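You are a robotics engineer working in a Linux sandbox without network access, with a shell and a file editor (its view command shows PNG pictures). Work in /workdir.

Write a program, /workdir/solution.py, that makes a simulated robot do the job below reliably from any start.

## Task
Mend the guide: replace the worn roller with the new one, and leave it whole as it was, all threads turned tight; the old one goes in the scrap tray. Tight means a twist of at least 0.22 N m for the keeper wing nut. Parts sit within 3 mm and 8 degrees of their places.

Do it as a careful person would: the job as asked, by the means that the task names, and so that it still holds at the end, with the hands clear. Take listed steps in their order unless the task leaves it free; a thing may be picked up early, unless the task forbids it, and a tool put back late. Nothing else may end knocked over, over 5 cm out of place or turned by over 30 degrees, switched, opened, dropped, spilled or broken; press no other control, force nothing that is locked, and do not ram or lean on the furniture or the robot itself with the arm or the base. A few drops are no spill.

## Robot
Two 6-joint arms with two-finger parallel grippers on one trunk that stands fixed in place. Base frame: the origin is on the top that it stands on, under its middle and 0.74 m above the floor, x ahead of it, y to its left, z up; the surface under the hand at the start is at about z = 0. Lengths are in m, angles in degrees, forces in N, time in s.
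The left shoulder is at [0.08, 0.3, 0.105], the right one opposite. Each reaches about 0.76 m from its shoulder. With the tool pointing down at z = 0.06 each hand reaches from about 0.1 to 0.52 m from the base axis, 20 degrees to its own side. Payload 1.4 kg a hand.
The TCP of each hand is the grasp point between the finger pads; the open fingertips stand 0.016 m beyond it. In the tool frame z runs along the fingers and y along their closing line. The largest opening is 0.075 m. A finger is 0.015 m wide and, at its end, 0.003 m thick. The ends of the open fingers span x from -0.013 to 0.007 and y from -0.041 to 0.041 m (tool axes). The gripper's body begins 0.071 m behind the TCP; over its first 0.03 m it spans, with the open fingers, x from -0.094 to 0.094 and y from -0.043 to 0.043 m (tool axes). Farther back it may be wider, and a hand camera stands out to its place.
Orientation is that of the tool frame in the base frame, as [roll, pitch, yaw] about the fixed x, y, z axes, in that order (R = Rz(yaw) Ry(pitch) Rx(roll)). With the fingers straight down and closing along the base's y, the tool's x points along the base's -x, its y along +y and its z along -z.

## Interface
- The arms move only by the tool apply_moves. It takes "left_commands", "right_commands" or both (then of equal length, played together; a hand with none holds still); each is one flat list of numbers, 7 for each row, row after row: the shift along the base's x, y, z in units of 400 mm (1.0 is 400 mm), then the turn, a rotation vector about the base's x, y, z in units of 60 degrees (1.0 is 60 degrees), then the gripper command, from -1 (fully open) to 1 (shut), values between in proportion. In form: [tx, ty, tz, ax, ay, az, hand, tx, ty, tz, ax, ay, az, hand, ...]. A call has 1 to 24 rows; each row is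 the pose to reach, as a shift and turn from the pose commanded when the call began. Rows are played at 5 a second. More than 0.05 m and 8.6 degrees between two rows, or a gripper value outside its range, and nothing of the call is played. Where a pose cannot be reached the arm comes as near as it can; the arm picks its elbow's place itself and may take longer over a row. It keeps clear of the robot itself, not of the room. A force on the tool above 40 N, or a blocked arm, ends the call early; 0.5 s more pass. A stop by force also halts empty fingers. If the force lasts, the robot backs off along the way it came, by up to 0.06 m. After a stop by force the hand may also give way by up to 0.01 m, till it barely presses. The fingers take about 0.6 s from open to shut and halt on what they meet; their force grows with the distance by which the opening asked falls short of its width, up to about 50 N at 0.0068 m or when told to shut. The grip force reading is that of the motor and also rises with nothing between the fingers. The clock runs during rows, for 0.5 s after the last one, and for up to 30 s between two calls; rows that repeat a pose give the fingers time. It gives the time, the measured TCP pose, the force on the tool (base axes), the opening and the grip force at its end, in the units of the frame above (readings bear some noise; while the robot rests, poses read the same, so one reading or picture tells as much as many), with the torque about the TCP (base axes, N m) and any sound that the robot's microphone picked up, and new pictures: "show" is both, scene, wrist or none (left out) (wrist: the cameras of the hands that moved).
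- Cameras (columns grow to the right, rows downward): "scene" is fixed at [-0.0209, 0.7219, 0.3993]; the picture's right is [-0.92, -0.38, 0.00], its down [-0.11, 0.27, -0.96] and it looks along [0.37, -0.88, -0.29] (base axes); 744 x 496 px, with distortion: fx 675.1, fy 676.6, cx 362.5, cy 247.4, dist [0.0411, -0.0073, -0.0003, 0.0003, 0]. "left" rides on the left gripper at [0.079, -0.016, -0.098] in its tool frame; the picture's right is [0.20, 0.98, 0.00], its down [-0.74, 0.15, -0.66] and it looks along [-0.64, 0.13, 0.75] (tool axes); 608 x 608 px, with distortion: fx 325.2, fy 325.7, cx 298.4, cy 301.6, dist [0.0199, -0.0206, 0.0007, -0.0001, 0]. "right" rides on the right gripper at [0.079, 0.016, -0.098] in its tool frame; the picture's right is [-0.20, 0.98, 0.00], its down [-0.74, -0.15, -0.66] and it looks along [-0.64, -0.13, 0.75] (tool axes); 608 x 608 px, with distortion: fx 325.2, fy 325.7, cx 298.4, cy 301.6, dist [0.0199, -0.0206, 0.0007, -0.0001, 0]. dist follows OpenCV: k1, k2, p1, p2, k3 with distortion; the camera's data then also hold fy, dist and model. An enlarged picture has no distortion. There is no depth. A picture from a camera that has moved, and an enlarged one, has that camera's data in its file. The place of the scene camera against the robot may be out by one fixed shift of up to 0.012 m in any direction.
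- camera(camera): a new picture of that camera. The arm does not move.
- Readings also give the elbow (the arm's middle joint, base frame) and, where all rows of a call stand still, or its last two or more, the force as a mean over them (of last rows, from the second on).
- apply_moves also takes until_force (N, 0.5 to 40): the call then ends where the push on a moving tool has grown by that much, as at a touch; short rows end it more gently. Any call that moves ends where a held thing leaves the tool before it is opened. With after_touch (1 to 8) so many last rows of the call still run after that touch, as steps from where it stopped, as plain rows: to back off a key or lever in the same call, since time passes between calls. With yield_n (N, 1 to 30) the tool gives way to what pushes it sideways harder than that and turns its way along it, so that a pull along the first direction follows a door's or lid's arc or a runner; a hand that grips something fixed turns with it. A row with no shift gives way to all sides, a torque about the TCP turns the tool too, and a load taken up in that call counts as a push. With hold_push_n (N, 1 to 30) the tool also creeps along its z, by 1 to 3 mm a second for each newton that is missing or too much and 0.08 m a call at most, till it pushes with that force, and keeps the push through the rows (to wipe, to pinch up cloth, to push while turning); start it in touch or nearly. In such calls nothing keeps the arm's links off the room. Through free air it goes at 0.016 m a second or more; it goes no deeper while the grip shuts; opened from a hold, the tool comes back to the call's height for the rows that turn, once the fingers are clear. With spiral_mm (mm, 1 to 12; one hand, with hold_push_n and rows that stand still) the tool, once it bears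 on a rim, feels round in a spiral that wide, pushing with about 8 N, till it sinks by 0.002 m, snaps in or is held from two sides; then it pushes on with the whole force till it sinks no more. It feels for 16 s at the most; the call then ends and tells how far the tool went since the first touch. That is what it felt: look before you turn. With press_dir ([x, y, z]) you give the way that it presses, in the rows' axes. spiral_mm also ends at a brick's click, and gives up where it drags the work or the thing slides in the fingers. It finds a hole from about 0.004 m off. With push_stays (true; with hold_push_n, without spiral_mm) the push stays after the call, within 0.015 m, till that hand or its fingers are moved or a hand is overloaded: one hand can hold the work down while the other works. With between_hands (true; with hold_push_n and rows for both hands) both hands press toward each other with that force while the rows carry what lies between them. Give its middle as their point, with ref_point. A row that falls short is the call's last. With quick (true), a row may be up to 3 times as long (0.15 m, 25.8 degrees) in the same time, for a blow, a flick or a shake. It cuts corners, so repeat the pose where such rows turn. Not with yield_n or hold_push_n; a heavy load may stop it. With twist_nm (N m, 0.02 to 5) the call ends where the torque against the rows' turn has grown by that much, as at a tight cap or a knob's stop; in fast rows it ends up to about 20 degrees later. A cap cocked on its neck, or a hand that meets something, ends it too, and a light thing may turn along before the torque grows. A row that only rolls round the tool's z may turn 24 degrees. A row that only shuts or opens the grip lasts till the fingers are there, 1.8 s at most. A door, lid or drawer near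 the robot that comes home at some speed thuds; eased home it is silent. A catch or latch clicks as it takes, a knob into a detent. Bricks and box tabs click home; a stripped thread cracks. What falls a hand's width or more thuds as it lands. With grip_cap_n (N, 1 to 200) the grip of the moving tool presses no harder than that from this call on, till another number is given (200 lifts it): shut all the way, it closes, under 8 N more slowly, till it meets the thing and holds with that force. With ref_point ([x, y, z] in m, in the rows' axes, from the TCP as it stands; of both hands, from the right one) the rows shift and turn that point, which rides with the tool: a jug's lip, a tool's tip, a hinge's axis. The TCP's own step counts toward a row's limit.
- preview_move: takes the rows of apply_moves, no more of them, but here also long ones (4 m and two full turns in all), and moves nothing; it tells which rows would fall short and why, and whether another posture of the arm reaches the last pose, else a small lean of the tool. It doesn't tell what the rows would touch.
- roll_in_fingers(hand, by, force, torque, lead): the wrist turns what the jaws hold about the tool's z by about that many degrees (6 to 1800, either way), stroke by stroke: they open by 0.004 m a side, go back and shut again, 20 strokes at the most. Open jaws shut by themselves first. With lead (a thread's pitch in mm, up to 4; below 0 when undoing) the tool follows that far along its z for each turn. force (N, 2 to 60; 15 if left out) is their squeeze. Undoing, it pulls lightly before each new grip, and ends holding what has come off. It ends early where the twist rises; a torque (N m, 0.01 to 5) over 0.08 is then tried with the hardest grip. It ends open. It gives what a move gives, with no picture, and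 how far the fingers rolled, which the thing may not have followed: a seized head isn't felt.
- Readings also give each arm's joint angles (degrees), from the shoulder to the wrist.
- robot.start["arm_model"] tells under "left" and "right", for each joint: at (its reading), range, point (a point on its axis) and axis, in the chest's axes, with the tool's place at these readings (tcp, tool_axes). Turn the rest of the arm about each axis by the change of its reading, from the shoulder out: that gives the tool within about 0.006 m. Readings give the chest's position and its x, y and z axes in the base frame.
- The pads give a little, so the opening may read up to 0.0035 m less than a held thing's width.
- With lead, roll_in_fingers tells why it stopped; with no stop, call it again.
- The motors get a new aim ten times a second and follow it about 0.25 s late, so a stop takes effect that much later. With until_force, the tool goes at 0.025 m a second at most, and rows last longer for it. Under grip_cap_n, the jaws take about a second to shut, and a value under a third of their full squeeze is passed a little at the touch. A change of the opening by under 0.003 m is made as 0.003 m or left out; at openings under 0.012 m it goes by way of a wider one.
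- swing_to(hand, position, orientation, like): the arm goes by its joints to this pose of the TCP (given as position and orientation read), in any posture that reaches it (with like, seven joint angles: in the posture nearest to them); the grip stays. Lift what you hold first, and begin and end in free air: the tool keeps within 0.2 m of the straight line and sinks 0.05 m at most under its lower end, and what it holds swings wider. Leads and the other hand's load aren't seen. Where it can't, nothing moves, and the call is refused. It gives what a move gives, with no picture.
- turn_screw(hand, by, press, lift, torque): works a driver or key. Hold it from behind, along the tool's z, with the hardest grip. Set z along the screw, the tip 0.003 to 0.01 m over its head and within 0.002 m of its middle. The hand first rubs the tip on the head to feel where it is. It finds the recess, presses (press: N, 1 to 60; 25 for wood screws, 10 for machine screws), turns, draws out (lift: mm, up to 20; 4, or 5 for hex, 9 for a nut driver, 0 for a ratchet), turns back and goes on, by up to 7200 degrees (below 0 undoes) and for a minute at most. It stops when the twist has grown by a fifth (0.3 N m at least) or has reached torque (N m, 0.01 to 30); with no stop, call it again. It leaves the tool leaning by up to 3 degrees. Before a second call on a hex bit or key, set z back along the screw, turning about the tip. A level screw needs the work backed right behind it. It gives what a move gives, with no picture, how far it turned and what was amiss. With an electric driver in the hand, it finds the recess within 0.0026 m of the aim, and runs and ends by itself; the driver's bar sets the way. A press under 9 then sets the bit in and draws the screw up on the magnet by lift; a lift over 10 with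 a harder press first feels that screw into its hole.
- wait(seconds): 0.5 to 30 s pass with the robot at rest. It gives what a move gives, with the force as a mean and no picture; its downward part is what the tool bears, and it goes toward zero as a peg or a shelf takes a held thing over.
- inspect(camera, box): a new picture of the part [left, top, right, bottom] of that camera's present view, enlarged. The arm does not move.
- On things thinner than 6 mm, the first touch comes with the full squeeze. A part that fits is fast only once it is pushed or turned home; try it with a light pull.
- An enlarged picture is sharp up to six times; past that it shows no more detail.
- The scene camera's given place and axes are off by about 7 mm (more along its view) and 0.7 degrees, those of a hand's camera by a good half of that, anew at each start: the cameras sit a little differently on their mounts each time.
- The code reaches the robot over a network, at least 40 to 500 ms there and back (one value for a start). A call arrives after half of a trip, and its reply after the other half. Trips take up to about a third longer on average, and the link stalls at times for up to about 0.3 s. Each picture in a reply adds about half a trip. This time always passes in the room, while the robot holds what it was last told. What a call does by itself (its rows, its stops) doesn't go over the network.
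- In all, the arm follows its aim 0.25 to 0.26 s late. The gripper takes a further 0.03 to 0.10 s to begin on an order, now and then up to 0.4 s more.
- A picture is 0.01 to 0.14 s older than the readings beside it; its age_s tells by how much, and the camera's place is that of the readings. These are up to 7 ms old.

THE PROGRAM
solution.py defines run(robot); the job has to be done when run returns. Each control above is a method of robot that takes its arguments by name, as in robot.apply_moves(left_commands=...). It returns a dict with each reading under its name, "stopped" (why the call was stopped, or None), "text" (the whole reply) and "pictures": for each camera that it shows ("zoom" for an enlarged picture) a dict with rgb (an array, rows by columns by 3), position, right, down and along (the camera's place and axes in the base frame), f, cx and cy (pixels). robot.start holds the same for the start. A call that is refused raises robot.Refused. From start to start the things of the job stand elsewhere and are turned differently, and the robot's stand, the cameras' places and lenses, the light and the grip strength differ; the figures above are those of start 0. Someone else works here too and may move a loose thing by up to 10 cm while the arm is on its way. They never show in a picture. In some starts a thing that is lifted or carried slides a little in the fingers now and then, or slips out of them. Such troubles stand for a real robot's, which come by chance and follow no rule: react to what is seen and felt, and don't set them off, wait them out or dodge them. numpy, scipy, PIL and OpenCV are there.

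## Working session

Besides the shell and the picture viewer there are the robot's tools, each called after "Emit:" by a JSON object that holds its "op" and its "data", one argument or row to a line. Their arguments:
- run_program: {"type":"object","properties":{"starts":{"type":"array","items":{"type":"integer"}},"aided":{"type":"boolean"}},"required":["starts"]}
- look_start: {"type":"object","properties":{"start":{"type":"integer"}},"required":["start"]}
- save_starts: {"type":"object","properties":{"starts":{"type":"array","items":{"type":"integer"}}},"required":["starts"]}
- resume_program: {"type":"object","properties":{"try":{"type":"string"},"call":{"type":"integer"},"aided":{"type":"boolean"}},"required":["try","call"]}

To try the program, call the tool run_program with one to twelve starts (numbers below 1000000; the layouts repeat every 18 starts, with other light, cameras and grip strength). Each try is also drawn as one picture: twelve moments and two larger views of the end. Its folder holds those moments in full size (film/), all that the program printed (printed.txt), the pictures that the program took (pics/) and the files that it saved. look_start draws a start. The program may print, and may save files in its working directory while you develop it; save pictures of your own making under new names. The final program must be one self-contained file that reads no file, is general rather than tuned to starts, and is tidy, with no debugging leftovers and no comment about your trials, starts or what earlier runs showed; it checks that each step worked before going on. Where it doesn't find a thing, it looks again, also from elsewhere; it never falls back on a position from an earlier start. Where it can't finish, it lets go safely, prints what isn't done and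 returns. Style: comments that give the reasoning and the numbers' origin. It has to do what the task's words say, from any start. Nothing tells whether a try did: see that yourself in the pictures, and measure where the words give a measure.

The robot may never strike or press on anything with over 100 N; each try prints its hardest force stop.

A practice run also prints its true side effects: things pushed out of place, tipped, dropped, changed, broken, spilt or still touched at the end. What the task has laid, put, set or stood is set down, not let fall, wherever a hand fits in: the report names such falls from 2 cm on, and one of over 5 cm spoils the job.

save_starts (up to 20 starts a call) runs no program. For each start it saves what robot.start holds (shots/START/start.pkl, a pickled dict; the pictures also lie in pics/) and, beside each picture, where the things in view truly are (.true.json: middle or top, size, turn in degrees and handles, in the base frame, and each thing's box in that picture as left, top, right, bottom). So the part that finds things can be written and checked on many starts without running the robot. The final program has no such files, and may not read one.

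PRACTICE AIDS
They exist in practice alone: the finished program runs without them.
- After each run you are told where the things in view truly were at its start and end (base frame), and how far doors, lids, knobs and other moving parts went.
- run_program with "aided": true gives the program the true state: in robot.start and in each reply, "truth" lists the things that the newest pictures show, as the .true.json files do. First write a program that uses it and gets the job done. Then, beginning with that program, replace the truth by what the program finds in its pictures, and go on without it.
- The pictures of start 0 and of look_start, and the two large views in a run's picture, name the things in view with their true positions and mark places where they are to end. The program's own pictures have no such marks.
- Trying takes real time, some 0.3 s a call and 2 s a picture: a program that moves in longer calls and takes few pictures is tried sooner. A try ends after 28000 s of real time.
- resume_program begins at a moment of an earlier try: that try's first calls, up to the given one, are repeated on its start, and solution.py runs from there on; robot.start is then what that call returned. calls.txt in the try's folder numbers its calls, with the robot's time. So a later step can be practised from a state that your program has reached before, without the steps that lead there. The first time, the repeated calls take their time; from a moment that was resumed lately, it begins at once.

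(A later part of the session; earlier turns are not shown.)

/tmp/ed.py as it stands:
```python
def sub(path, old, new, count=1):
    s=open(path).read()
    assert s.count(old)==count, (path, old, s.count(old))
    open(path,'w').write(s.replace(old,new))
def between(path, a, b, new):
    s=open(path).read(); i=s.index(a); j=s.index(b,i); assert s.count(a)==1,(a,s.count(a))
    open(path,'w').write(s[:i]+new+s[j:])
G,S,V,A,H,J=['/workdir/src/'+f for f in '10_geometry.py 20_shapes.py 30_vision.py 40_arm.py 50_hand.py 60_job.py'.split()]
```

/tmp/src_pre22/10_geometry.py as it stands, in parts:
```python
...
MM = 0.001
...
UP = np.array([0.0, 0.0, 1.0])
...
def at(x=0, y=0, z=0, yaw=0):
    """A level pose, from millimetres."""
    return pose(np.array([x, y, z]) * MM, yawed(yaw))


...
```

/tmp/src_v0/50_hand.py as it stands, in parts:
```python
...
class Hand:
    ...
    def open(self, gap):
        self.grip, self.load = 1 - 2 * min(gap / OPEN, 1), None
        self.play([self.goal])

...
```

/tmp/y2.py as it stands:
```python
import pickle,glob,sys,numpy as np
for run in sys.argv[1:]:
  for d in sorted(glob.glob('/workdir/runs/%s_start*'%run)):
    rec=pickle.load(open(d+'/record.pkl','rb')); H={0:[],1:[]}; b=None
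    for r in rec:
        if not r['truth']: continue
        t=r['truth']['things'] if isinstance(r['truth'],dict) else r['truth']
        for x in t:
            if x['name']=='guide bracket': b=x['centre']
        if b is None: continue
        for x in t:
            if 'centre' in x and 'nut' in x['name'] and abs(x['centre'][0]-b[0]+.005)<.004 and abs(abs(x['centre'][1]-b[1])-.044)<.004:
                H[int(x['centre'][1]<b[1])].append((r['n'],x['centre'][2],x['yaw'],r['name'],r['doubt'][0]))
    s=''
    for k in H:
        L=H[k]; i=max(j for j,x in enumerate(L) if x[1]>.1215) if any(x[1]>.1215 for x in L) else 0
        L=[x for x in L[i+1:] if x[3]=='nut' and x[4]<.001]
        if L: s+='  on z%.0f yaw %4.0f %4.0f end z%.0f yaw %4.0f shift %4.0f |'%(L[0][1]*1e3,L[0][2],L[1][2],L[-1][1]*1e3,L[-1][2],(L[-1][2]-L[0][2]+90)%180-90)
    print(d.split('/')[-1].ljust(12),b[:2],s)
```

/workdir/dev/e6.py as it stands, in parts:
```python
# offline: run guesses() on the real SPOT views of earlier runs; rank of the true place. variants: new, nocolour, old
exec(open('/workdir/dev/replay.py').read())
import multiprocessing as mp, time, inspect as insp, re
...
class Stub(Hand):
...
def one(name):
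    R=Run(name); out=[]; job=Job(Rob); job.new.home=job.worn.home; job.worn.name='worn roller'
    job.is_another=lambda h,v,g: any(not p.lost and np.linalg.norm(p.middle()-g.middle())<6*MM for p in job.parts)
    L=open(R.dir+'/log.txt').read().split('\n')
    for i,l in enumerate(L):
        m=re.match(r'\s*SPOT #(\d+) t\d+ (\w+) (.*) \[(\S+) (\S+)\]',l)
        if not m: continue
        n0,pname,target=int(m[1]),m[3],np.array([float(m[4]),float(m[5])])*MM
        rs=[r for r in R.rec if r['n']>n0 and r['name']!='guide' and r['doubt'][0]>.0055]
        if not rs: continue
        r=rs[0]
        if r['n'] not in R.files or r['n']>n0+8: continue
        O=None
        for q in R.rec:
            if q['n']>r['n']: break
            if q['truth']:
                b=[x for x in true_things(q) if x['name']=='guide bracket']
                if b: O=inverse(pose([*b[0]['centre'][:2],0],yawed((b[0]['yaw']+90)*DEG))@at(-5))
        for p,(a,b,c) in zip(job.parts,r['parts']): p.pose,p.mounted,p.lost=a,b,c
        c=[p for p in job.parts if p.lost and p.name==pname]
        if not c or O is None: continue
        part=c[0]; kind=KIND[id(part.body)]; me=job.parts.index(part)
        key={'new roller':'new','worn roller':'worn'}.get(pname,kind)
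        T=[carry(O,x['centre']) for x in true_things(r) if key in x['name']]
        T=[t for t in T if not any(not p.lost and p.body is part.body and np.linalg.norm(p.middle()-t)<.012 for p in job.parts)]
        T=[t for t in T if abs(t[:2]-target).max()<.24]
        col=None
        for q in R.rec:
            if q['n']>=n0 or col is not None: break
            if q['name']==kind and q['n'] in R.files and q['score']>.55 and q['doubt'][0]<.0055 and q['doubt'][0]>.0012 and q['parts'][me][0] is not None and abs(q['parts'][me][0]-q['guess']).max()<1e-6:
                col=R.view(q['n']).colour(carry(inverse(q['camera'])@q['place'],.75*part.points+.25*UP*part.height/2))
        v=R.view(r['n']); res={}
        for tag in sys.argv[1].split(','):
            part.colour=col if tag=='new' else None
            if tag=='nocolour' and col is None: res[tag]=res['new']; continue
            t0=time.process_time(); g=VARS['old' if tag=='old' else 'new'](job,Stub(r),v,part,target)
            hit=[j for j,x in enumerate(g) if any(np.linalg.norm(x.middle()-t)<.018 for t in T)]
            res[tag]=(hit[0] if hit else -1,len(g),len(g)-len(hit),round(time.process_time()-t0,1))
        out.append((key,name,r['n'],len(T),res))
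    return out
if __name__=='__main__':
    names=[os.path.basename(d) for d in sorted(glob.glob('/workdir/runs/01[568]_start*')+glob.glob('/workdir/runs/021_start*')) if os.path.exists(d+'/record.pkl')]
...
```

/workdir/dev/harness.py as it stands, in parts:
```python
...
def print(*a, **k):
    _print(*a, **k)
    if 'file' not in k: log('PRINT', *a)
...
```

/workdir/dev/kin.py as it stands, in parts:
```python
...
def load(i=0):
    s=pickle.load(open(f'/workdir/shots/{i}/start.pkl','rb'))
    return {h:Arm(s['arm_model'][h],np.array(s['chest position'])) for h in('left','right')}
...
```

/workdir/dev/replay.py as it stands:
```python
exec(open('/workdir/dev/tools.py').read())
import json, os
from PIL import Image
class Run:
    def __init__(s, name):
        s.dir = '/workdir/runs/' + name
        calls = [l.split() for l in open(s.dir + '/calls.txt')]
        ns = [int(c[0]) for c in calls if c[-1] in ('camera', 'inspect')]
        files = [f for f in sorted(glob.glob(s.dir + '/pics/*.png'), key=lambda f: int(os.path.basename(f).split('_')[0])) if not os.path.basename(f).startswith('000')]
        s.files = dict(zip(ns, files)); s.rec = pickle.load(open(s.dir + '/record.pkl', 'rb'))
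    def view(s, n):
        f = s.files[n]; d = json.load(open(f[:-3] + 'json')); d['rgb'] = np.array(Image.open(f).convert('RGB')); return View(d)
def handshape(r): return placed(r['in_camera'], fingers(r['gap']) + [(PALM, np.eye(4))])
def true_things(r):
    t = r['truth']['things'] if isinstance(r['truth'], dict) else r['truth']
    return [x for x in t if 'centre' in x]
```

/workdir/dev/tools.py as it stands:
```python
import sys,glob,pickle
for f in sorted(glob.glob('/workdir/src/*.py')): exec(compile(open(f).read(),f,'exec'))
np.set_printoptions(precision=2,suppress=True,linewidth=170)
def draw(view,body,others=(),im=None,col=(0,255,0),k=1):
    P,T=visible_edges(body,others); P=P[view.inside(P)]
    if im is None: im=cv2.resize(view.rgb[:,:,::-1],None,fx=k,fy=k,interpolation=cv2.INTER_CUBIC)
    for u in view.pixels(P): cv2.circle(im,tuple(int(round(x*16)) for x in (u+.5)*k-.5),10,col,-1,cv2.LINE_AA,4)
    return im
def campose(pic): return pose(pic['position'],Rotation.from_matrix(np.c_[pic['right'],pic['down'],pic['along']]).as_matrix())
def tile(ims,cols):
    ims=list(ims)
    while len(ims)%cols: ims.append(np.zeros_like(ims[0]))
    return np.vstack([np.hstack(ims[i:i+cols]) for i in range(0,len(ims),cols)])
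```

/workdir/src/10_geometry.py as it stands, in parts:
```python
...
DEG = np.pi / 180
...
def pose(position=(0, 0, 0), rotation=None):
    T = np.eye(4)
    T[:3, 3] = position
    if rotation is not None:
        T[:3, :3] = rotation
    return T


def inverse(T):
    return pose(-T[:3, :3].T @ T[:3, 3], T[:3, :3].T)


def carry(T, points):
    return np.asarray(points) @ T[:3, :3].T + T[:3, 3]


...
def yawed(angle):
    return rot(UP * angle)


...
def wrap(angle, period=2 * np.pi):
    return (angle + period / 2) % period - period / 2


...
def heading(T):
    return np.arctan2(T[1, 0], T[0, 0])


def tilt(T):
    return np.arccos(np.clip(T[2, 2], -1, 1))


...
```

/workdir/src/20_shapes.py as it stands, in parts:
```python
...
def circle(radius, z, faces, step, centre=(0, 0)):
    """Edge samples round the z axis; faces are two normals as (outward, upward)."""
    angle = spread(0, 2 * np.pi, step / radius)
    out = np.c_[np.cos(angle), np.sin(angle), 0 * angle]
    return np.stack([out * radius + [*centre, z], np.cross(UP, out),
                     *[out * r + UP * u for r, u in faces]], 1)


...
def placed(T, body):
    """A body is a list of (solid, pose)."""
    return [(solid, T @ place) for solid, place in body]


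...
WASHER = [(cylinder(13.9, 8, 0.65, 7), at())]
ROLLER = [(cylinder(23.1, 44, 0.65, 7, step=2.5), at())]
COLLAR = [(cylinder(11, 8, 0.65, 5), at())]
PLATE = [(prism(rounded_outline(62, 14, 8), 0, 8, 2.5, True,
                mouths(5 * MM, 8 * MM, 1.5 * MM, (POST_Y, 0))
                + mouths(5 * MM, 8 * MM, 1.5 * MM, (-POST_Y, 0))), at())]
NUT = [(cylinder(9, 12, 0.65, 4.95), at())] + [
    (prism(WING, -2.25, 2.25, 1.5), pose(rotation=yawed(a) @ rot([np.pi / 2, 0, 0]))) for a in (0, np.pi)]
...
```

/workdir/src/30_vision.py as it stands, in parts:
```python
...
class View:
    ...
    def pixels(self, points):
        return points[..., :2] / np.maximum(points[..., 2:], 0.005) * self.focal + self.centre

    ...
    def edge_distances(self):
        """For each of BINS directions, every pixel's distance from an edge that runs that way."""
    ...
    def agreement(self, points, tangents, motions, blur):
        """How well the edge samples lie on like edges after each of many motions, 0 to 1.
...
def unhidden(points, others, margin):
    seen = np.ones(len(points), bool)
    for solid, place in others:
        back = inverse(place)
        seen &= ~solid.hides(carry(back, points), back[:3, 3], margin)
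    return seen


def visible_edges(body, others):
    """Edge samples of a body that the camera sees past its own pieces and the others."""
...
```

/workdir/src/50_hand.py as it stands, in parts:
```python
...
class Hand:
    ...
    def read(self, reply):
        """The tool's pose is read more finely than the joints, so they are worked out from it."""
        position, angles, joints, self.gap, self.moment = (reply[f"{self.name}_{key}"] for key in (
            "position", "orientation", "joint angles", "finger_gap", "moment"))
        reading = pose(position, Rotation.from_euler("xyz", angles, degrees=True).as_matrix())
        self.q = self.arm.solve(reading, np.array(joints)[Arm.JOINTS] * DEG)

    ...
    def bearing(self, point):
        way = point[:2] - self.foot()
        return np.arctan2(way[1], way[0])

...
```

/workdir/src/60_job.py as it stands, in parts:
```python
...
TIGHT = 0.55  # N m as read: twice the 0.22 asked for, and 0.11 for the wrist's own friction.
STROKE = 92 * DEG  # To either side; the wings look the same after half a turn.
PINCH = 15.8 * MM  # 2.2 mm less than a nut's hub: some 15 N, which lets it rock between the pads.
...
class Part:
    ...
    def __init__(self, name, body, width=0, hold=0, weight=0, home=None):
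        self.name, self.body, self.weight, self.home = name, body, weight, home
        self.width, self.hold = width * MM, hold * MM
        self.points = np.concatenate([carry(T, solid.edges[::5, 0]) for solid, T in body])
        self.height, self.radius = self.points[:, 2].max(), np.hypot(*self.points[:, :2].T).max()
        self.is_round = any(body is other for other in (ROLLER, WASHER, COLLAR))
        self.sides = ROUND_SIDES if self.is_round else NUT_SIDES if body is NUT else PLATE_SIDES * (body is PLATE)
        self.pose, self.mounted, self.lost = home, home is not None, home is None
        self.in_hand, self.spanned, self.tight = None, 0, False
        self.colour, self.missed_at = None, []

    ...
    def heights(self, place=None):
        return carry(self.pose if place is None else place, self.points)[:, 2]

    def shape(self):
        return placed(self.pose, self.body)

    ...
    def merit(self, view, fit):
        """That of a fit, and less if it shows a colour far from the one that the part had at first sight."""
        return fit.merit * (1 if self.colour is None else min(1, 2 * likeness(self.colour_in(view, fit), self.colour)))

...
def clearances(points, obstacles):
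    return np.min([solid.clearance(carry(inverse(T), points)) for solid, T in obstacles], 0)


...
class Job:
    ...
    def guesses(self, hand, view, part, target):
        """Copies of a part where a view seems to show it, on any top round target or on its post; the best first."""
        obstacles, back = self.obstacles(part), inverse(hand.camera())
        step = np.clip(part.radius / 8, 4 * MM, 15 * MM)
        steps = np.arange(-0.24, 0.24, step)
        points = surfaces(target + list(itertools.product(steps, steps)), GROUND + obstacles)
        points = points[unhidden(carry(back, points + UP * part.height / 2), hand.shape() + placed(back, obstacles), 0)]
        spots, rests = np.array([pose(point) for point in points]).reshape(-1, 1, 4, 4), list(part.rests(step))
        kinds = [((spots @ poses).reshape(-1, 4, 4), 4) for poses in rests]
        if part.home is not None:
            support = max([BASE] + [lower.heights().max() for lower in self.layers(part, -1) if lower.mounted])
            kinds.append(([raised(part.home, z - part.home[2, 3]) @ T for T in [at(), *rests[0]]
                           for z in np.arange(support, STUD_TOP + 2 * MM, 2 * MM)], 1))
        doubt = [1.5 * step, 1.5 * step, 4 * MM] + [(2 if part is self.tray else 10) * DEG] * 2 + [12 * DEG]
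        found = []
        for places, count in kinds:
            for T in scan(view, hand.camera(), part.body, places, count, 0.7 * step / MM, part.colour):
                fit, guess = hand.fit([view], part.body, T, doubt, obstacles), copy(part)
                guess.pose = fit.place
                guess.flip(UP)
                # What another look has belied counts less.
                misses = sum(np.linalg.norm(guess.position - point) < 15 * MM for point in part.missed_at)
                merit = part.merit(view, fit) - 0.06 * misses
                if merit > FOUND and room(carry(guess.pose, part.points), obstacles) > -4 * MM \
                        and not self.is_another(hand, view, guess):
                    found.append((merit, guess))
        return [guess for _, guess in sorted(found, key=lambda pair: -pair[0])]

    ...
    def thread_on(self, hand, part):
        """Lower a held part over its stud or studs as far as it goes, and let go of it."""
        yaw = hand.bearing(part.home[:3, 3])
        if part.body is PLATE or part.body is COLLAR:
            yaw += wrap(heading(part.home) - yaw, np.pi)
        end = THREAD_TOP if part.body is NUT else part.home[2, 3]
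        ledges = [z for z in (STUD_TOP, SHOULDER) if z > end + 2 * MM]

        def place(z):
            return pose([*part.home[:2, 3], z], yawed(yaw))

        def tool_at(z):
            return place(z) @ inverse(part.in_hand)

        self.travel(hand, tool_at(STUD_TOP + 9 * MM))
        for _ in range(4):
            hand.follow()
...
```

View /workdir/start0/pics/000_scene.png

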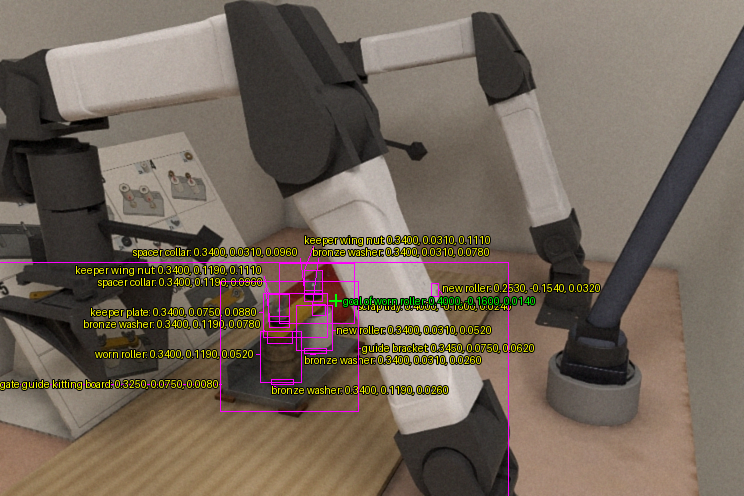

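```bash
cd /workdir && cat > /tmp/t3.py <<'EOF'
exec(open('/tmp/ed.py').read())
sub(J, '''STROKE = 92''', '''PRELOAD = 21 * DEG  # Six whole turns seat a nut, and the stack gives by this much more till it is tight.
STROKE = 92''')
sub(J, "any(body is other for other in (ROLLER, WASHER, COLLAR))", "body in (ROLLER, WASHER, COLLAR)")
sub(J, '''        """Lower a held part over its stud or studs as far as it goes, and let go of it."""
        yaw = hand.bearing(part.home[:3, 3])
        if part.body is PLATE or part.body is COLLAR:
            yaw += wrap(heading(part.home) - yaw, np.pi)
''', '''        """Lower a held part over its stud or studs as far as it goes, and let go of it.

        A nut goes on turned back by the preload, so that its wings end along the plate, as they were.
        """
        yaw = hand.bearing(part.home[:3, 3])
        if part.body in (PLATE, COLLAR, NUT):
            yaw += wrap(heading(part.home) + PRELOAD * (part.body is NUT) - yaw, np.pi)
''')
EOF
python3 /tmp/t3.py; cat dev/mock.py; cat /tmp/e6.out; ps aux | grep e6.py | head -3
```

```text
# kinematic mock: python3 dev/mock.py START...
import sys, json, time
exec(open('/workdir/dev/tools.py').read())
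class Mock:
    class Refused(Exception): pass
    def __init__(s, n):
        s.start = pickle.load(open(f'/workdir/shots/{n}/start.pkl', 'rb'))
        s.things = {}
        for f in glob.glob(f'/workdir/shots/{n}/pics/*.true.json'):
            for t in json.load(open(f))['things']:
                if 'centre' in t: s.things[t['name'], tuple(t['centre'])] = t
        s.things = list(s.things.values())
        c = s.get('keeper plate')[0]['centre']; s.W = pose([c[0], c[1], 0])
        s.clock = 0; s.calls = 0; s.pics = 0; s.contact = 0; s.low = (1, ''); s.st = {}
        for h in ('left', 'right'):
            a = Arm(s.start, h); s.st[h] = dict(arm=a, q=a.zero, T=a.forward(a.zero)[0], gap=.075)
    def get(s, n): return [t for t in s.things if t['name'] == n]
    def apply_moves(s, left_commands=None, right_commands=None, quick=False, twist_nm=None, **kw):
        h = 'left' if left_commands else 'right'; rows = np.reshape(left_commands or right_commands, (-1, 7)); S = s.st[h]
        assert len(rows) <= 24 and abs(rows[:, 6]).max() <= 1
        T0 = prev = S['T']; H = getattr(s.job, h); stopped = None
        for r in rows:
            T = twisted(T0, r[:6] * np.repeat([.4, 60 * DEG], 3)); d = twist(prev, T); k = 3 if quick else 1
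            assert np.linalg.norm(d[:3]) <= .05 * k and np.linalg.norm(d[3:]) <= 8.6 * DEG * k, d
            prev = T; S['q'] = S['arm'].solve(T, S['q'])
            over = np.maximum(S['q'] - S['arm'].high, S['arm'].low - S['q'])
            if over.max() > 0 or abs(twist(S['arm'].forward(S['q'])[0], T)).max() > 1e-3: print('   LIMIT', h, S['q'] / DEG)
            want = .0375 * (1 - r[6]); tool = H.tool(S['q']); tip = carry(tool, TIP); S['gap'] = want; held = None
            for p in s.job.parts:
                if p.width and want < p.width and (H.load is p or S.get('held') is p or (H.load is None and not p.lost and np.linalg.norm(carry(p.pose, UP * p.hold) - tip) < .004)): S['gap'] = p.width; held = p
            S['held'] = held
            if held: s.contact += .2
            if r[6] == rows[-1, 6] and H.awake and s.job.new.home is not None:
                near = [p for p in s.job.parts if p.width and not p.lost and np.linalg.norm(carry(p.pose, UP * p.hold)[:2] - tip[:2]) < .012]
                pts = carry(tool, hull(S['gap'])); ob = [o for o in s.job.obstacles(held, *near)]
                if near or held: ob = [o for o in ob if np.linalg.norm(o[1][:2, 3] - tip[:2]) > .012]
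                c = room(pts, ob)
                if c < s.low[0]: s.low = (c, 'tip %s' % (tip / MM).round())
        S['T'] = prev; s.clock += .2 * len(rows) + .8; s.calls += 1
        if held: s.contact += .8
        out = dict(text='', stopped=None)
        q = S['q'] - (H.pushing(S['q'], H.load.weight) if H.load else 0)
        if held and held.body is NUT and held.mounted and held.position[2] < THREAD_TOP - 1e-5:
            q = H.joints([raised(H.tool(q), held.position[2] + held.hold - carry(H.tool(q), TIP)[2])], q)[0]
        T = S['arm'].forward(q)[0]
        out.update({h + '_position': T[:3, 3], h + '_orientation': Rotation.from_matrix(T[:3, :3]).as_euler('xyz', degrees=True), h + '_finger_gap': S['gap'], h + '_moment': [0, 0, 1.0 * bool(held and held.body is NUT and held.position[2] < SEAT + 1e-4)], h + '_joint angles': np.insert(q, 2, 0) / DEG})
        return out
def one(n):
    R = Mock(n); job = R.job = Job(R); B = inverse(R.W)
    def view(self, points=None): R.pics += 1; return 1
    Hand.view = view; Hand.locate = lambda *a: True; Hand.find_fingers = lambda *a: True; Job.measure = lambda *a: True; Job.evidence = lambda s, parts, view: [0.2] * len(parts)
    def see_nut(s, nut, doubt): R.pics += 2
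    Job.see_nut = see_nut
    def survey(s):
        s.use(s.left); s.lookout(s.left, np.array([.37, .1])); s.left.calibration.base = s.right.calibration.base = B
        for turn in (-0.5, 0.6, 0): s.travel(s.left, pointing(np.array([-0.03, 0.02, 0.15]), s.left.bearing(np.zeros(2)) + turn, LEAN))
        s.worn.name, s.new.home, s.shades = 'worn roller', s.worn.home, [3, 5]
    Job.survey = survey
    def spot(s, hand, part, target):
        t = R.get('scrap tray')[0] if part is s.tray else min(R.get('new roller'), key=lambda t: t['centre'][2])
        Rm = yawed(t['yaw'] * DEG) if part is s.tray else rot([0, -t['tilt'] * DEG, 0])
        s.overlook(hand, target); part = copy(part); part.pose = B @ pose(t['centre'], Rm) @ pose(-UP * part.height / 2); return part
    Job.spot = spot
    line_ = []
    for name, step in job.steps():
        t0 = R.clock; R.low = (1, '')
        step()
        line_.append('%s:%.0fs/%.0f' % (name.split()[0], R.clock - t0, R.low[0] / MM))
    print(n, 'clock %.0f contact %.0f calls %d pics %d' % (R.clock, R.contact, R.calls, R.pics), 'slants', [round(job.slant_for(x) / DEG) for x in job.nuts], ' '.join(line_), flush=True)
for n in sys.argv[1:]:
    try: one(int(n))
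    except Trouble as e: print(n, 'TROUBLE', e)
```

```bash
cd /workdir && (python3 dev/mock.py $(seq 0 17) > /tmp/mock.out 2>&1 &) ; sleep 570; cat /tmp/mock.out | cut -c1-260; cat /tmp/e6.out
```

```text
0 clock 1039 contact 456 calls 324 pics 189 slants [0, 0] find:24s/1000 take:137s/8 take:141s/5 take:29s/-0 take:30s/-4 take:32s/17 take:29s/20 put:78s/10 put:45s/11 put:30s/14 put:33s/15 put:33s/-4 put:31s/-3 put:167s/4 put:170s/9 see:15s/23 look:10s/27 leave
1 clock 1057 contact 464 calls 332 pics 192 slants [1, 7] find:24s/1000 take:137s/3 take:141s/1 take:28s/-4 take:30s/-4 take:31s/14 take:29s/20 put:76s/12 put:68s/13 put:31s/17 put:33s/14 put:32s/-4 put:30s/-4 put:166s/1 put:169s/6 see:15s/16 look:10s/25 leave
2 clock 1056 contact 464 calls 334 pics 192 slants [0, 3] find:24s/1000 take:137s/6 take:141s/4 take:28s/-3 take:29s/-4 take:31s/17 take:31s/20 put:76s/9 put:67s/16 put:34s/20 put:33s/15 put:31s/-4 put:30s/-4 put:166s/0 put:168s/6 see:15s/21 look:10s/27 leave:
3 clock 1078 contact 469 calls 338 pics 192 slants [0, 1] find:24s/1000 take:137s/6 take:141s/4 take:28s/-2 take:30s/-4 take:32s/17 take:29s/20 put:114s/17 put:45s/11 put:30s/17 put:33s/15 put:33s/-4 put:30s/-4 put:169s/6 put:172s/11 see:15s/21 look:10s/28 lea
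4 clock 1038 contact 455 calls 324 pics 189 slants [0, 0] find:24s/1000 take:137s/8 take:141s/5 take:28s/-0 take:30s/-4 take:32s/17 take:29s/20 put:78s/10 put:45s/19 put:30s/14 put:34s/15 put:33s/-4 put:31s/-3 put:166s/4 put:169s/9 see:15s/23 look:10s/27 leave
5 clock 1038 contact 455 calls 324 pics 189 slants [0, 0] find:24s/1000 take:137s/8 take:141s/5 take:29s/-0 take:30s/-4 take:32s/17 take:29s/20 put:78s/10 put:44s/18 put:30s/13 put:34s/15 put:33s/-4 put:31s/-3 put:166s/4 put:169s/9 see:15s/23 look:10s/27 leave
6 clock 1036 contact 454 calls 324 pics 189 slants [0, 0] find:24s/1000 take:137s/8 take:141s/5 take:28s/-0 take:30s/-4 take:32s/17 take:29s/20 put:78s/10 put:43s/12 put:30s/13 put:33s/15 put:33s/-4 put:31s/-3 put:166s/4 put:169s/9 see:15s/23 look:10s/27 leave
7 clock 1037 contact 455 calls 324 pics 189 slants [0, 0] find:24s/1000 take:137s/8 take:141s/5 take:28s/-0 take:30s/-4 take:32s/17 take:29s/20 put:78s/10 put:44s/12 put:30s/13 put:34s/15 put:33s/-4 put:31s/-3 put:166s/4 put:169s/9 see:15s/23 look:10s/27 leave
8 clock 1078 contact 469 calls 338 pics 192 slants [0, 1] find:24s/1000 take:137s/6 take:141s/4 take:28s/-2 take:30s/-4 take:32s/17 take:29s/20 put:113s/17 put:45s/21 put:30s/17 put:33s/15 put:33s/-4 put:31s/-4 put:169s/6 put:172s/11 see:15s/21 look:10s/28 lea
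9 clock 1032 contact 454 calls 324 pics 189 slants [0, 3] find:24s/1000 take:137s/6 take:141s/4 take:28s/-3 take:29s/-4 take:31s/17 take:31s/20 put:75s/9 put:44s/17 put:35s/20 put:33s/15 put:31s/-4 put:30s/-4 put:166s/0 put:168s/6 see:15s/21 look:10s/27 leave:
10 clock 1077 contact 469 calls 337 pics 192 slants [0, 1] find:24s/1000 take:137s/6 take:141s/4 take:28s/-2 take:30s/-4 take:32s/17 take:29s/20 put:112s/17 put:45s/21 put:30s/17 put:33s/15 put:33s/-4 put:31s/-4 put:169s/6 put:172s/11 see:15s/21 look:10s/28 le
11 clock 1074 contact 467 calls 338 pics 192 slants [0, 4] find:24s/1000 take:137s/5 take:141s/1 take:29s/-4 take:30s/-4 take:31s/16 take:29s/20 put:115s/17 put:44s/18 put:30s/16 put:33s/15 put:31s/-4 put:32s/-4 put:167s/5 put:171s/9 see:15s/21 look:10s/26 lea
12 clock 1073 contact 467 calls 337 pics 192 slants [0, 4] find:24s/1000 take:137s/5 take:141s/1 take:29s/-4 take:30s/-4 take:31s/16 take:29s/20 put:114s/17 put:44s/18 put:30s/16 put:33s/15 put:31s/-4 put:32s/-4 put:167s/5 put:171s/9 see:15s/21 look:10s/26 lea
13 clock 1074 contact 473 calls 342 pics 192 slants [0, 0] find:24s/1000 take:138s/8 take:141s/6 take:28s/-1 take:28s/-2 take:32s/17 take:31s/20 put:103s/16 put:45s/22 put:34s/20 put:34s/15 put:31s/-4 put:30s/-3 put:170s/9 put:173s/12 see:16s/20 look:10s/29 le
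14 clock 1034 contact 453 calls 322 pics 189 slants [0, 0] find:24s/1000 take:137s/8 take:141s/5 take:29s/-0 take:30s/-4 take:32s/17 take:29s/20 put:77s/10 put:41s/13 put:30s/13 put:34s/15 put:33s/-4 put:31s/-3 put:167s/4 put:169s/9 see:15s/23 look:10s/27 leav
15 clock 1037 contact 455 calls 324 pics 189 slants [0, 0] find:24s/1000 take:137s/8 take:141s/5 take:29s/-0 take:30s/-4 take:32s/17 take:29s/20 put:78s/10 put:43s/13 put:30s/13 put:34s/15 put:33s/-4 put:31s/-3 put:166s/4 put:170s/9 see:15s/23 look:10s/27 leav
16 clock 1039 contact 456 calls 324 pics 189 slants [0, 0] find:24s/1000 take:137s/8 take:141s/5 take:29s/-0 take:30s/-4 take:32s/17 take:29s/20 put:78s/10 put:44s/13 put:30s/13 put:34s/15 put:33s/-4 put:31s/-3 put:167s/4 put:170s/9 see:15s/23 look:10s/27 leav
17 clock 1074 contact 467 calls 338 pics 192 slants [0, 4] find:24s/1000 take:137s/5 take:141s/1 take:29s/-4 take:30s/-4 take:31s/16 take:29s/20 put:115s/17 put:45s/5 put:30s/16 put:33s/15 put:31s/-4 put:32s/-4 put:167s/5 put:171s/9 see:15s/21 look:10s/26 leav
```

```bash
cd /workdir && sed -e "s|if c < s.low\[0\]: s.low = (c, 'tip %s' % (tip / MM).round())|if c < s.low[0]: s.low = (c, 'tip %s yaw %.0f gap %.0f pt %s' % ((tip / MM).round(), facing(tool,0)/DEG, S['gap']/MM, (pts[clearances(pts, ob).argmin()]/MM).round()))|" -e "s|line_.append(.*|line_.append('\\\\n  %s:%.0f %s' % (name, R.low[0] / MM, R.low[1])) if 'nut' in name else 0|" dev/mock.py > /tmp/mock2.py && python3 /tmp/mock2.py 2 1 13; cat /tmp/e6.out
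```

```text
2 clock 1056 contact 464 calls 334 pics 192 slants [0, 3] 
  take off the wing nut:6 tip [-2. 45. 95.] yaw -127 gap 62 pt [20. 22. 93.] 
  take off the wing nut:4 tip [ -2. -45.  94.] yaw -48 gap 62 pt [ 18. -20.  93.] 
  put on the wing nut:0 tip [ -1. -45.  84.] yaw 40 gap 62 pt [-14. -16.  92.] 
  put on the wing nut:6 tip [ 1. 43. 95.] yaw 49 gap 62 pt [20. 18. 98.]
1 clock 1057 contact 464 calls 332 pics 192 slants [1, 7] 
  take off the wing nut:3 tip [-1. 43. 95.] yaw -34 gap 62 pt [-17.  16.  95.] 
  take off the wing nut:1 tip [ -1. -45.  95.] yaw 49 gap 22 pt [-13. -42.  93.] 
  put on the wing nut:1 tip [ -3. -45.  95.] yaw -68 gap 18 pt [  4. -37.  93.] 
  put on the wing nut:6 tip [-2. 44. 99.] yaw -111 gap 40 pt [18. 42. 98.]
13 clock 1074 contact 473 calls 342 pics 192 slants [0, 0] 
  take off the wing nut:8 tip [  0.  43. 101.] yaw -13 gap 62 pt [-12.  14. 100.] 
  take off the wing nut:6 tip [ -1. -45.  98.] yaw -26 gap 62 pt [  8. -15.  98.] 
  put on the wing nut:9 tip [ -1. -44. 103.] yaw -111 gap 40 pt [ 19. -46. 101.] 
  put on the wing nut:12 tip [  0.  44. 105.] yaw -106 gap 40 pt [-18.  54. 104.]
```

```bash
cd /workdir && for i in $(seq 56); do pgrep -f dev/e6.py >/dev/null || break; sleep 10; done; cat /tmp/e6.out
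```

```text
(no output)
```

```bash
cd /workdir && for i in $(seq 57); do pgrep -f "python3.* dev/e6.py" >/dev/null || break; sleep 10; done; cat /tmp/e6.out; ps aux | grep e6.py | cut -c1-80
```

```text
collar new views 16 present 14 ranks [(0, 13), (1, 1)] false 2.19 time 4.5
collar old views 16 present 14 ranks [(0, 13), (1, 1)] false 4.44 time 4.4
new new views 102 present 87 ranks [(-1, 15), (0, 72)] false 1.43 time 7.4
new old views 102 present 87 ranks [(-1, 15), (0, 72)] false 1.37 time 5.6
nut new views 52 present 52 ranks [(0, 46), (1, 5), (2, 1)] false 1.44 time 10.9
nut old views 52 present 52 ranks [(0, 46), (1, 6)] false 1.87 time 10.4
plate new views 8 present 8 ranks [(0, 8)] false 2.12 time 4.4
plate old views 8 present 8 ranks [(-1, 4), (0, 4)] false 3.50 time 2.9
tray new views 36 present 36 ranks [(-1, 1), (0, 35)] false 0.22 time 1.2
tray old views 36 present 36 ranks [(0, 36)] false 0.36 time 1.0
washer new views 49 present 40 ranks [(-1, 35), (0, 5)] false 3.18 time 4.6
washer old views 49 present 40 ranks [(-1, 33), (0, 5), (1, 2)] false 3.04 time 4.5
worn new views 2 present 2 ranks [(0, 2)] false 1.50 time 9.4
worn old views 2 present 2 ranks [(0, 2)] false 1.00 time 6.3
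agent    10325  0.0  0.0   4320  2668 ?        S    10:00   0:00 grep e6.py
```

```bash
cd /workdir && python3 - <<'EOF'
import pickle,collections
R=pickle.load(open('/tmp/e6.pkl','rb'))
for kind in ('washer','tray','new'):
    d=collections.defaultdict(list)
    for r in R:
        if r[0]==kind and r[3] and (kind=='washer' or r[4]['new'][0]<0): d[r[1]].append((r[2],r[4]['new'][0],r[4]['old'][0]))
    print(kind)
    for k,v in d.items(): print('  ',k,v)
EOF
```

```text
washer
   015_start0 [(297, 0, 0)]
   015_start9 [(328, 0, 0)]
   018_start26 [(339, 0, 0)]
   018_start31 [(223, -1, -1), (231, -1, -1), (236, -1, -1), (244, -1, -1), (247, -1, -1), (255, -1, -1), (261, -1, -1), (264, -1, -1), (275, -1, -1), (281, -1, -1), (290, -1, -1), (301, -1, -1), (307, -1, -1), (319, -1, -1), (324, -1, -1), (335, -1, -1), (345, -1, -1), (351, -1, -1), (365, -1, -1), (371, -1, -1), (382, -1, -1), (397, -1, -1), (404, -1, -1), (414, -1, 1), (426, -1, -1), (457, -1, -1), (463, -1, -1), (473, -1, -1), (483, -1, -1), (488, -1, -1), (494, -1, 1), (510, -1, -1), (532, -1, -1), (538, -1, -1), (548, -1, -1)]
   018_start32 [(310, 0, 0)]
   021_start24 [(239, 0, 0)]
tray
   018_start26 [(245, -1, 0)]
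new
   015_start1 [(306, -1, -1), (335, -1, -1), (337, -1, -1), (340, -1, -1)]
   015_start17 [(331, -1, -1), (333, -1, -1), (335, -1, -1), (365, -1, -1), (367, -1, -1), (369, -1, -1)]
   015_start3 [(241, -1, -1), (243, -1, -1)]
   015_start9 [(243, -1, -1), (245, -1, -1)]
   016_start0 [(161, -1, 0)]
```

```bash
cd /workdir && cat > /tmp/m1.py <<'EOF'
exec(open('/workdir/dev/replay.py').read())
ims=[]
for name,n,key in [('018_start26',245,'scrap tray'),('016_start0',161,'new roller'),('015_start1',306,'new roller'),('015_start17',331,'new roller'),('015_start3',241,'new roller'),('015_start9',243,'new roller')]:
    R=Run(name); v=R.view(n); r=[r for r in R.rec if r['n']==n][0]; im=v.rgb[:,:,::-1].copy()
    O=None
    for q in R.rec:
        if q['n']>n: break
        b=[x for x in true_things(q) if x['name']=='guide bracket'] if q['truth'] else []
        if b: O=inverse(pose([*b[0]['centre'][:2],0],yawed((b[0]['yaw']+90)*DEG))@at(-5))
    for x in true_things(r):
        if x['name']==key:
            u=v.pixels(carry(inverse(r['camera'])@O,np.array(x['centre']))); cv2.circle(im,tuple(int(a) for a in u),45,(0,255,0),1)
    cv2.putText(im,'%s %d'%(name,n),(5,20),0,.7,(0,255,255),2); ims.append(cv2.resize(im,(456,456)))
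cv2.imwrite('/tmp/m1.png',tile(ims,3))
EOF
python3 /tmp/m1.py
```

```text
(no output)
```

View /tmp/m1.png

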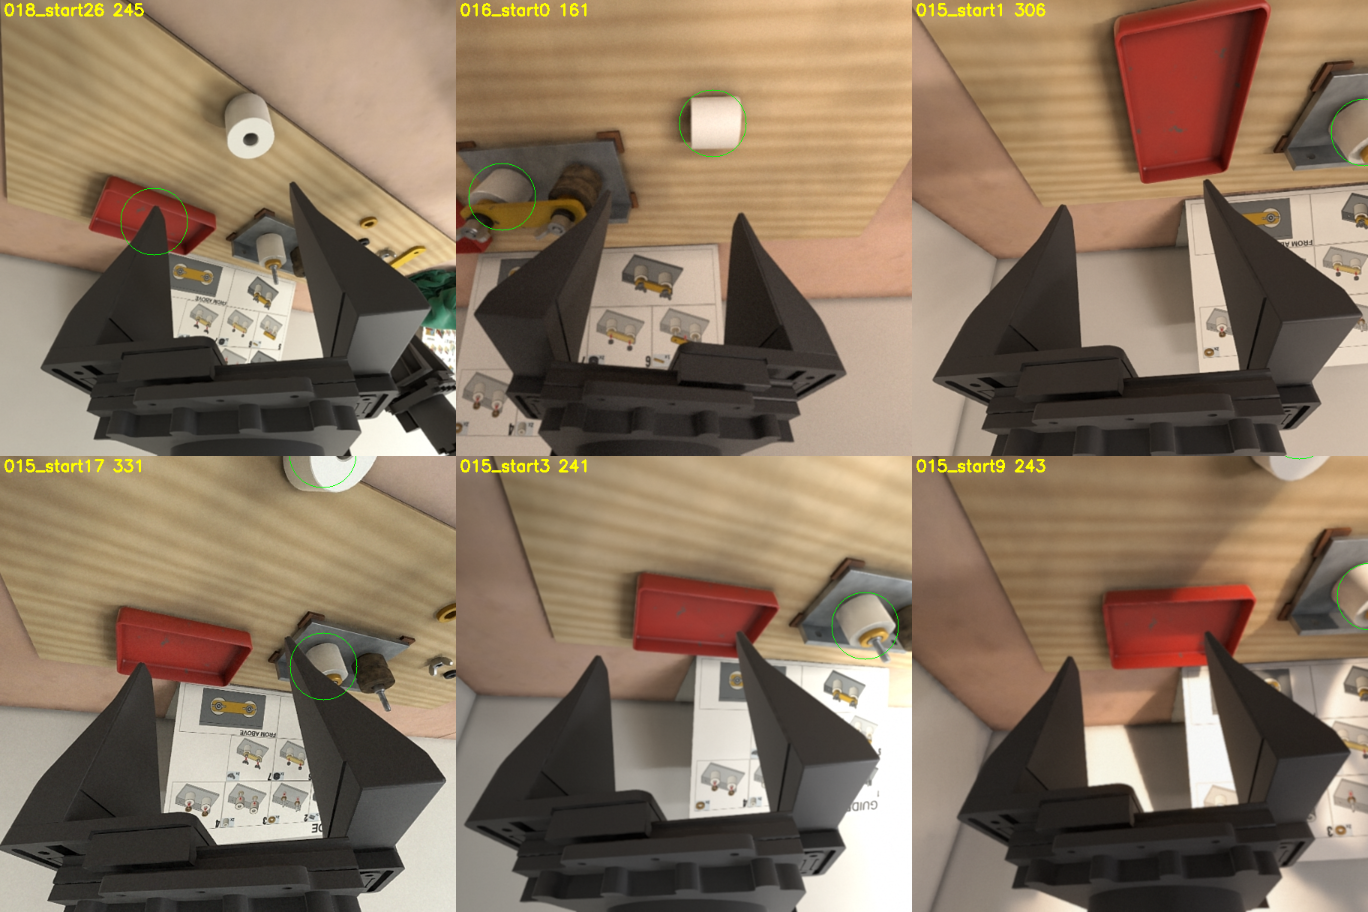

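```bash
cd /workdir && cat > /tmp/m2.py <<'EOF'
s=open('/workdir/dev/e6.py').read().split("if __name__")[0]
s=s.replace("        v=R.view(r['n']); res={}\n","        if r['n']!=161: continue\n        v=R.view(r['n']); res={}; globals().update(COL=col,TT=T,VV=v,PP=part,RR=r)\n")
import sys; sys.argv=['','new,nocolour,old']
exec(s)
f0=Stub.fit
def fit(s,views,body,T,*a,**k):
    f=f0(s,views,body,T,*a,**k); m=carry(f.place,UP*.022); m0=carry(T,UP*.022)
    d=min(np.linalg.norm(m-t) for t in TT); d0=min(np.linalg.norm(m0-t) for t in TT)
    if d<.03: print('  from %.0f mm tilt %.0f -> %.0f mm tilt %.0f score %.2f weak %.2f seen %.2f merit %.2f col %.2f z %.0f'%(d0/MM,tilt(T)/DEG,d/MM,tilt(f.place)/DEG,f.score,f.weakest,f.seen,f.merit,PP.merit(views[0],f),PP.heights(f.place).min()/MM))
    return f
Stub.fit=fit
print(one('016_start0'),COL)
EOF
python3 /tmp/m2.py; grep -n -A22 "SPOT #1[56][0-9]" runs/016_start0/log.txt | cut -c1-170 | head -40
```

```text
  from 2 mm tilt 90 -> 3 mm tilt 89 score 0.83 weak 0.81 seen 1.01 merit 0.83 col 0.83 z 13
  from 2 mm tilt 90 -> 3 mm tilt 90 score 0.84 weak 0.83 seen 0.99 merit 0.84 col 0.84 z 13
[('new', '016_start0', 161, 1, {'new': (-1, 1, 1, 7.2), 'nocolour': (-1, 0, 0, 6.4), 'old': (0, 2, 0, 5.7)})] [4.98 4.87 4.75]
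308:    SPOT #158 t420 left new roller [-47.6 158.4]
309-      settle tip [-62.4 163.5 164.4] miss [-0.1 0.8 -0.6 | 0.3 0.4 0.2] #160 t 427 F [0.7, 0.3, -0.1] M [0.0, 0.01, 0.0] gap 74.6 gf 0 sag [0.1 0.2 0.2 0.1 0.1 0.2]
310-      fit guide #161 0.66 v0.9 moved [-0.3 0.1 -0.5 | 0.2 0.3 0.0]
311-      fit roller #161 0.42 v0.6 moved [6.2 1.1 -0.6 | 1.0 -6.0 -7.3] (-13.4 62.7 21.4 yaw -7.3 tilt 6.1) true mid [0.0 44.0 52.0] yaw -90 tilt 0 err [-15.7 18.5 -8.7]
312-      fit roller #161 0.41 v0.8 moved [-0.9 -2.3 -0.8 | -4.7 1.8 0.1] (-20.6 -19.2 21.2 yaw 0.1 tilt 5.0) true mid [0.0 -44.0 52.0] yaw -90 tilt 0 err [-19.9 26.6 -8.
313-      fit roller #161 0.42 v0.7 moved [-0.2 -8.7 1.2 | -18.7 2.8 -6.9] (7.8 76.0 23.2 yaw -7.2 tilt 18.9) true mid [0.0 44.0 52.0] yaw -90 tilt 0 err [9.3 39.0 -8.0]
314-      fit roller #161 0.48 v0.6 moved [-7.1 -2.7 -1.4 | -10.5 -4.6 -0.1] (19.5 72.8 20.6 yaw 0.4 tilt 11.5) true mid [0.0 44.0 52.0] yaw -90 tilt 0 err [17.8 32.9 -9.
315-      fit roller #161 0.50 v0.4 moved [-9.9 10.0 -1.7 | 1.9 -1.2 6.4] (-3.5 85.3 95.4 yaw 152.7 tilt 92.3) true mid [0.0 44.0 52.0] yaw -90 tilt 0 err [-13.6 21.8 42.
316-      fit roller #161 0.82 v1.0 moved [-5.0 1.6 3.4 | 0.3 -4.3 8.9] (-57.3 218.8 36.5 yaw 177.6 tilt 90.8) true mid [-58.0 197.0 33.0] yaw -3 tilt 90 err [-0.2 -0.2 3
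317-      fit roller #161 0.84 v1.0 moved [1.6 0.8 3.1 | 0.2 -4.8 8.9] (-59.2 174.8 36.2 yaw -2.4 tilt 89.2) true mid [-58.0 197.0 33.0] yaw -3 tilt 90 err [-0.4 -0.2 3.5
318-      fit roller #161 0.51 v0.4 moved [-5.8 7.7 -3.1 | 1.8 -1.2 6.5] (-23.8 46.4 94.0 yaw -27.3 tilt 87.8) true mid [0.0 44.0 52.0] yaw -90 tilt 0 err [-13.8 22.0 42.
319-      fit roller #161 0.59 v0.6 moved [15.8 -13.6 3.9 | -7.5 -4.8 0.1] (-8.0 54.3 33.4 yaw -146.2 tilt 11.0) true mid [0.0 44.0 52.0] yaw -90 tilt 0 err [-5.6 6.9 3.0
320-      fit roller #161 0.43 v0.7 moved [1.1 -5.2 -1.7 | -5.8 4.3 -1.7] (3.1 72.2 27.8 yaw -13.1 tilt 26.6) true mid [0.0 44.0 52.0] yaw -90 tilt 0 err [6.3 37.5 -4.5]
321-      fit roller #161 0.34 v0.9 moved [8.4 6.6 -1.6 | 7.4 -11.3 2.7] (-24.6 -16.5 27.9 yaw -31.6 tilt 9.3) true mid [0.0 -44.0 52.0] yaw -90 tilt 0 err [-24.9 31.0 -2
322-      fit roller #161 0.55 v0.8 moved [14.1 -19.5 5.8 | -17.5 -10.2 2.0] (-1.4 -42.7 35.3 yaw 35.5 tilt 40.1) true mid [0.0 -44.0 52.0] yaw -90 tilt 0 err [-9.3 13.2 
323-      fit roller #161 0.61 v0.6 moved [1.5 -1.8 -1.5 | -10.7 -8.7 0.6] (1.5 42.2 28.5 yaw 1.4 tilt 13.8) true mid [0.0 44.0 52.0] yaw -90 tilt 0 err [-1.8 2.3 -2.1]
324-      fit roller #162 0.59 v1.0 moved [1.2 0.5 -2.7 | -0.5 4.8 -0.5] (-58.0 175.3 33.6 yaw -2.8 tilt 90.0) true mid [-58.0 197.0 33.0] yaw -3 tilt 90 err [1.0 0.3 0.6
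325-    -> True
326-    CONFIRM #162 t427 left new roller
327-      settle tip [-59.0 175.5 164.9] miss [0.1 -0.0 -0.1 | -0.6 -2.0 0.0] #163 t 438 F [0.3, 0.1, 0.0] M [0.03, -0.01, 0.02] gap 74.6 gf 0 sag [0.1 0.1 0.3 0.  0.  0.
328-      fit guide #164 0.63 v0.4 moved [-0.9 0.9 0.4 | 0.3 -0.2 0.2]
329-      fit roller #165 0.63 v1.0 moved [-0.5 -0.5 1.3 | -1.3 -1.3 -0.3] (-58.6 174.8 34.9 yaw -3.1 tilt 91.2) true mid [-58.0 197.0 33.0] yaw -3 tilt 90 err [0.6 -0.3 
330-    -> True
```

```bash
cd /workdir && cat > /tmp/t4.py <<'EOF'
exec(open('/tmp/ed.py').read())
sub(J, '''        points = points[unhidden(carry(back, points + UP * part.height / 2), hand.shape() + placed(back, obstacles), 0)]
''', '''        # However a part lies, its middle is over a third of its height away from any other thing.
        middles = points + UP * part.height / 2
        points = points[(clearances(middles, obstacles) > part.height / 3)
                        & unhidden(carry(back, middles), hand.shape() + placed(back, obstacles), 0)]
''')
sub(J, "kinds = [((spots @ poses).reshape(-1, 4, 4), 4) for poses in rests]", "kinds = [((spots @ poses).reshape(-1, 4, 4), 5) for poses in rests]")
EOF
python3 /tmp/t4.py && python3 /tmp/m2.py && sed -i "s|        if not m: continue|        if not m or (name=='018_start31' and 'washer' in l): continue|" dev/e6.py && cp /tmp/e6.pkl /tmp/e6_a.pkl && (python3 dev/e6.py new > /tmp/e6.out 2>&1 &) ; sleep 520; cat /tmp/e6.out
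```

```text
  from 4 mm tilt 90 -> 3 mm tilt 90 score 0.83 weak 0.81 seen 0.99 merit 0.83 col 0.83 z 13
  from 2 mm tilt 90 -> 3 mm tilt 90 score 0.84 weak 0.82 seen 0.99 merit 0.84 col 0.84 z 13
  from 8 mm tilt 20 -> 15 mm tilt 19 score 0.44 weak 0.40 seen 1.00 merit 0.44 col 0.44 z 17
  from 2 mm tilt 90 -> 3 mm tilt 90 score 0.83 weak 0.82 seen 0.99 merit 0.83 col 0.83 z 13
  from 2 mm tilt 90 -> 3 mm tilt 90 score 0.83 weak 0.82 seen 0.99 merit 0.83 col 0.83 z 13
[('new', '016_start0', 161, 1, {'new': (-1, 0, 0, 8.2), 'nocolour': (0, 2, 0, 8.0), 'old': (0, 2, 0, 6.2)})] [4.98 4.87 4.75]
```

```bash
cd /workdir && cat > /tmp/m3.py <<'EOF'
s=open('/workdir/dev/e6.py').read().split("if __name__")[0]
s=s.replace("        v=R.view(r['n']); res={}\n","        if r['n']!=161: continue\n        v=R.view(r['n']); res={}; globals().update(COL=col,TT=T,VV=v,PP=part,RR=r)\n")
import sys; sys.argv=['','new']
exec(s)
scan0=scan; IMS=[]
def scan(view,camera,body,places,count,blur,colour):
    b=scan0(view,camera,body,places,12,blur,colour); im=view.rgb[:,:,::-1].copy(); out=[]
    for k,T in enumerate(b):
        P,Tn=visible_edges(placed(inverse(camera)@T,body),()); a=view.agreement(P,Tn,np.eye(4)[None],blur)[0]
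        d=min(np.linalg.norm(carry(T,UP*.022)-t) for t in TT); out.append('%.2f%s'%(a,'*' if d<.015 else ''))
        if k<5: draw(view,placed(inverse(camera)@T,body),im=im)
    print(len(places),out); IMS.append(im); return b[:count]
print(one('016_start0'))
e=(VV.edge_distances().min(0)==0).astype('u1')*255; IMS[-1]=np.dstack([e]*3)
cv2.imwrite('/tmp/m3.png',tile([IMS[1],IMS[-1]],2))
EOF
python3 /tmp/m3.py; cat /tmp/e6.out
```

```text
11254 ['0.50', '0.42', '0.42', '0.40', '0.45', '0.41', '0.36', '0.43', '0.37', '0.40', '0.37', '0.36']
202572 ['0.61', '0.61', '0.51', '0.47', '0.51', '0.50', '0.51', '0.49*', '0.43', '0.52*', '0.54*', '0.43']
202572 ['0.54', '0.44', '0.48', '0.46', '0.43', '0.48', '0.47', '0.47', '0.40', '0.48', '0.49', '0.38']
86 ['0.65', '0.50', '0.35', '0.35', '0.32']
[('new', '016_start0', 161, 1, {'new': (-1, 0, 0, 8.2)})]
```

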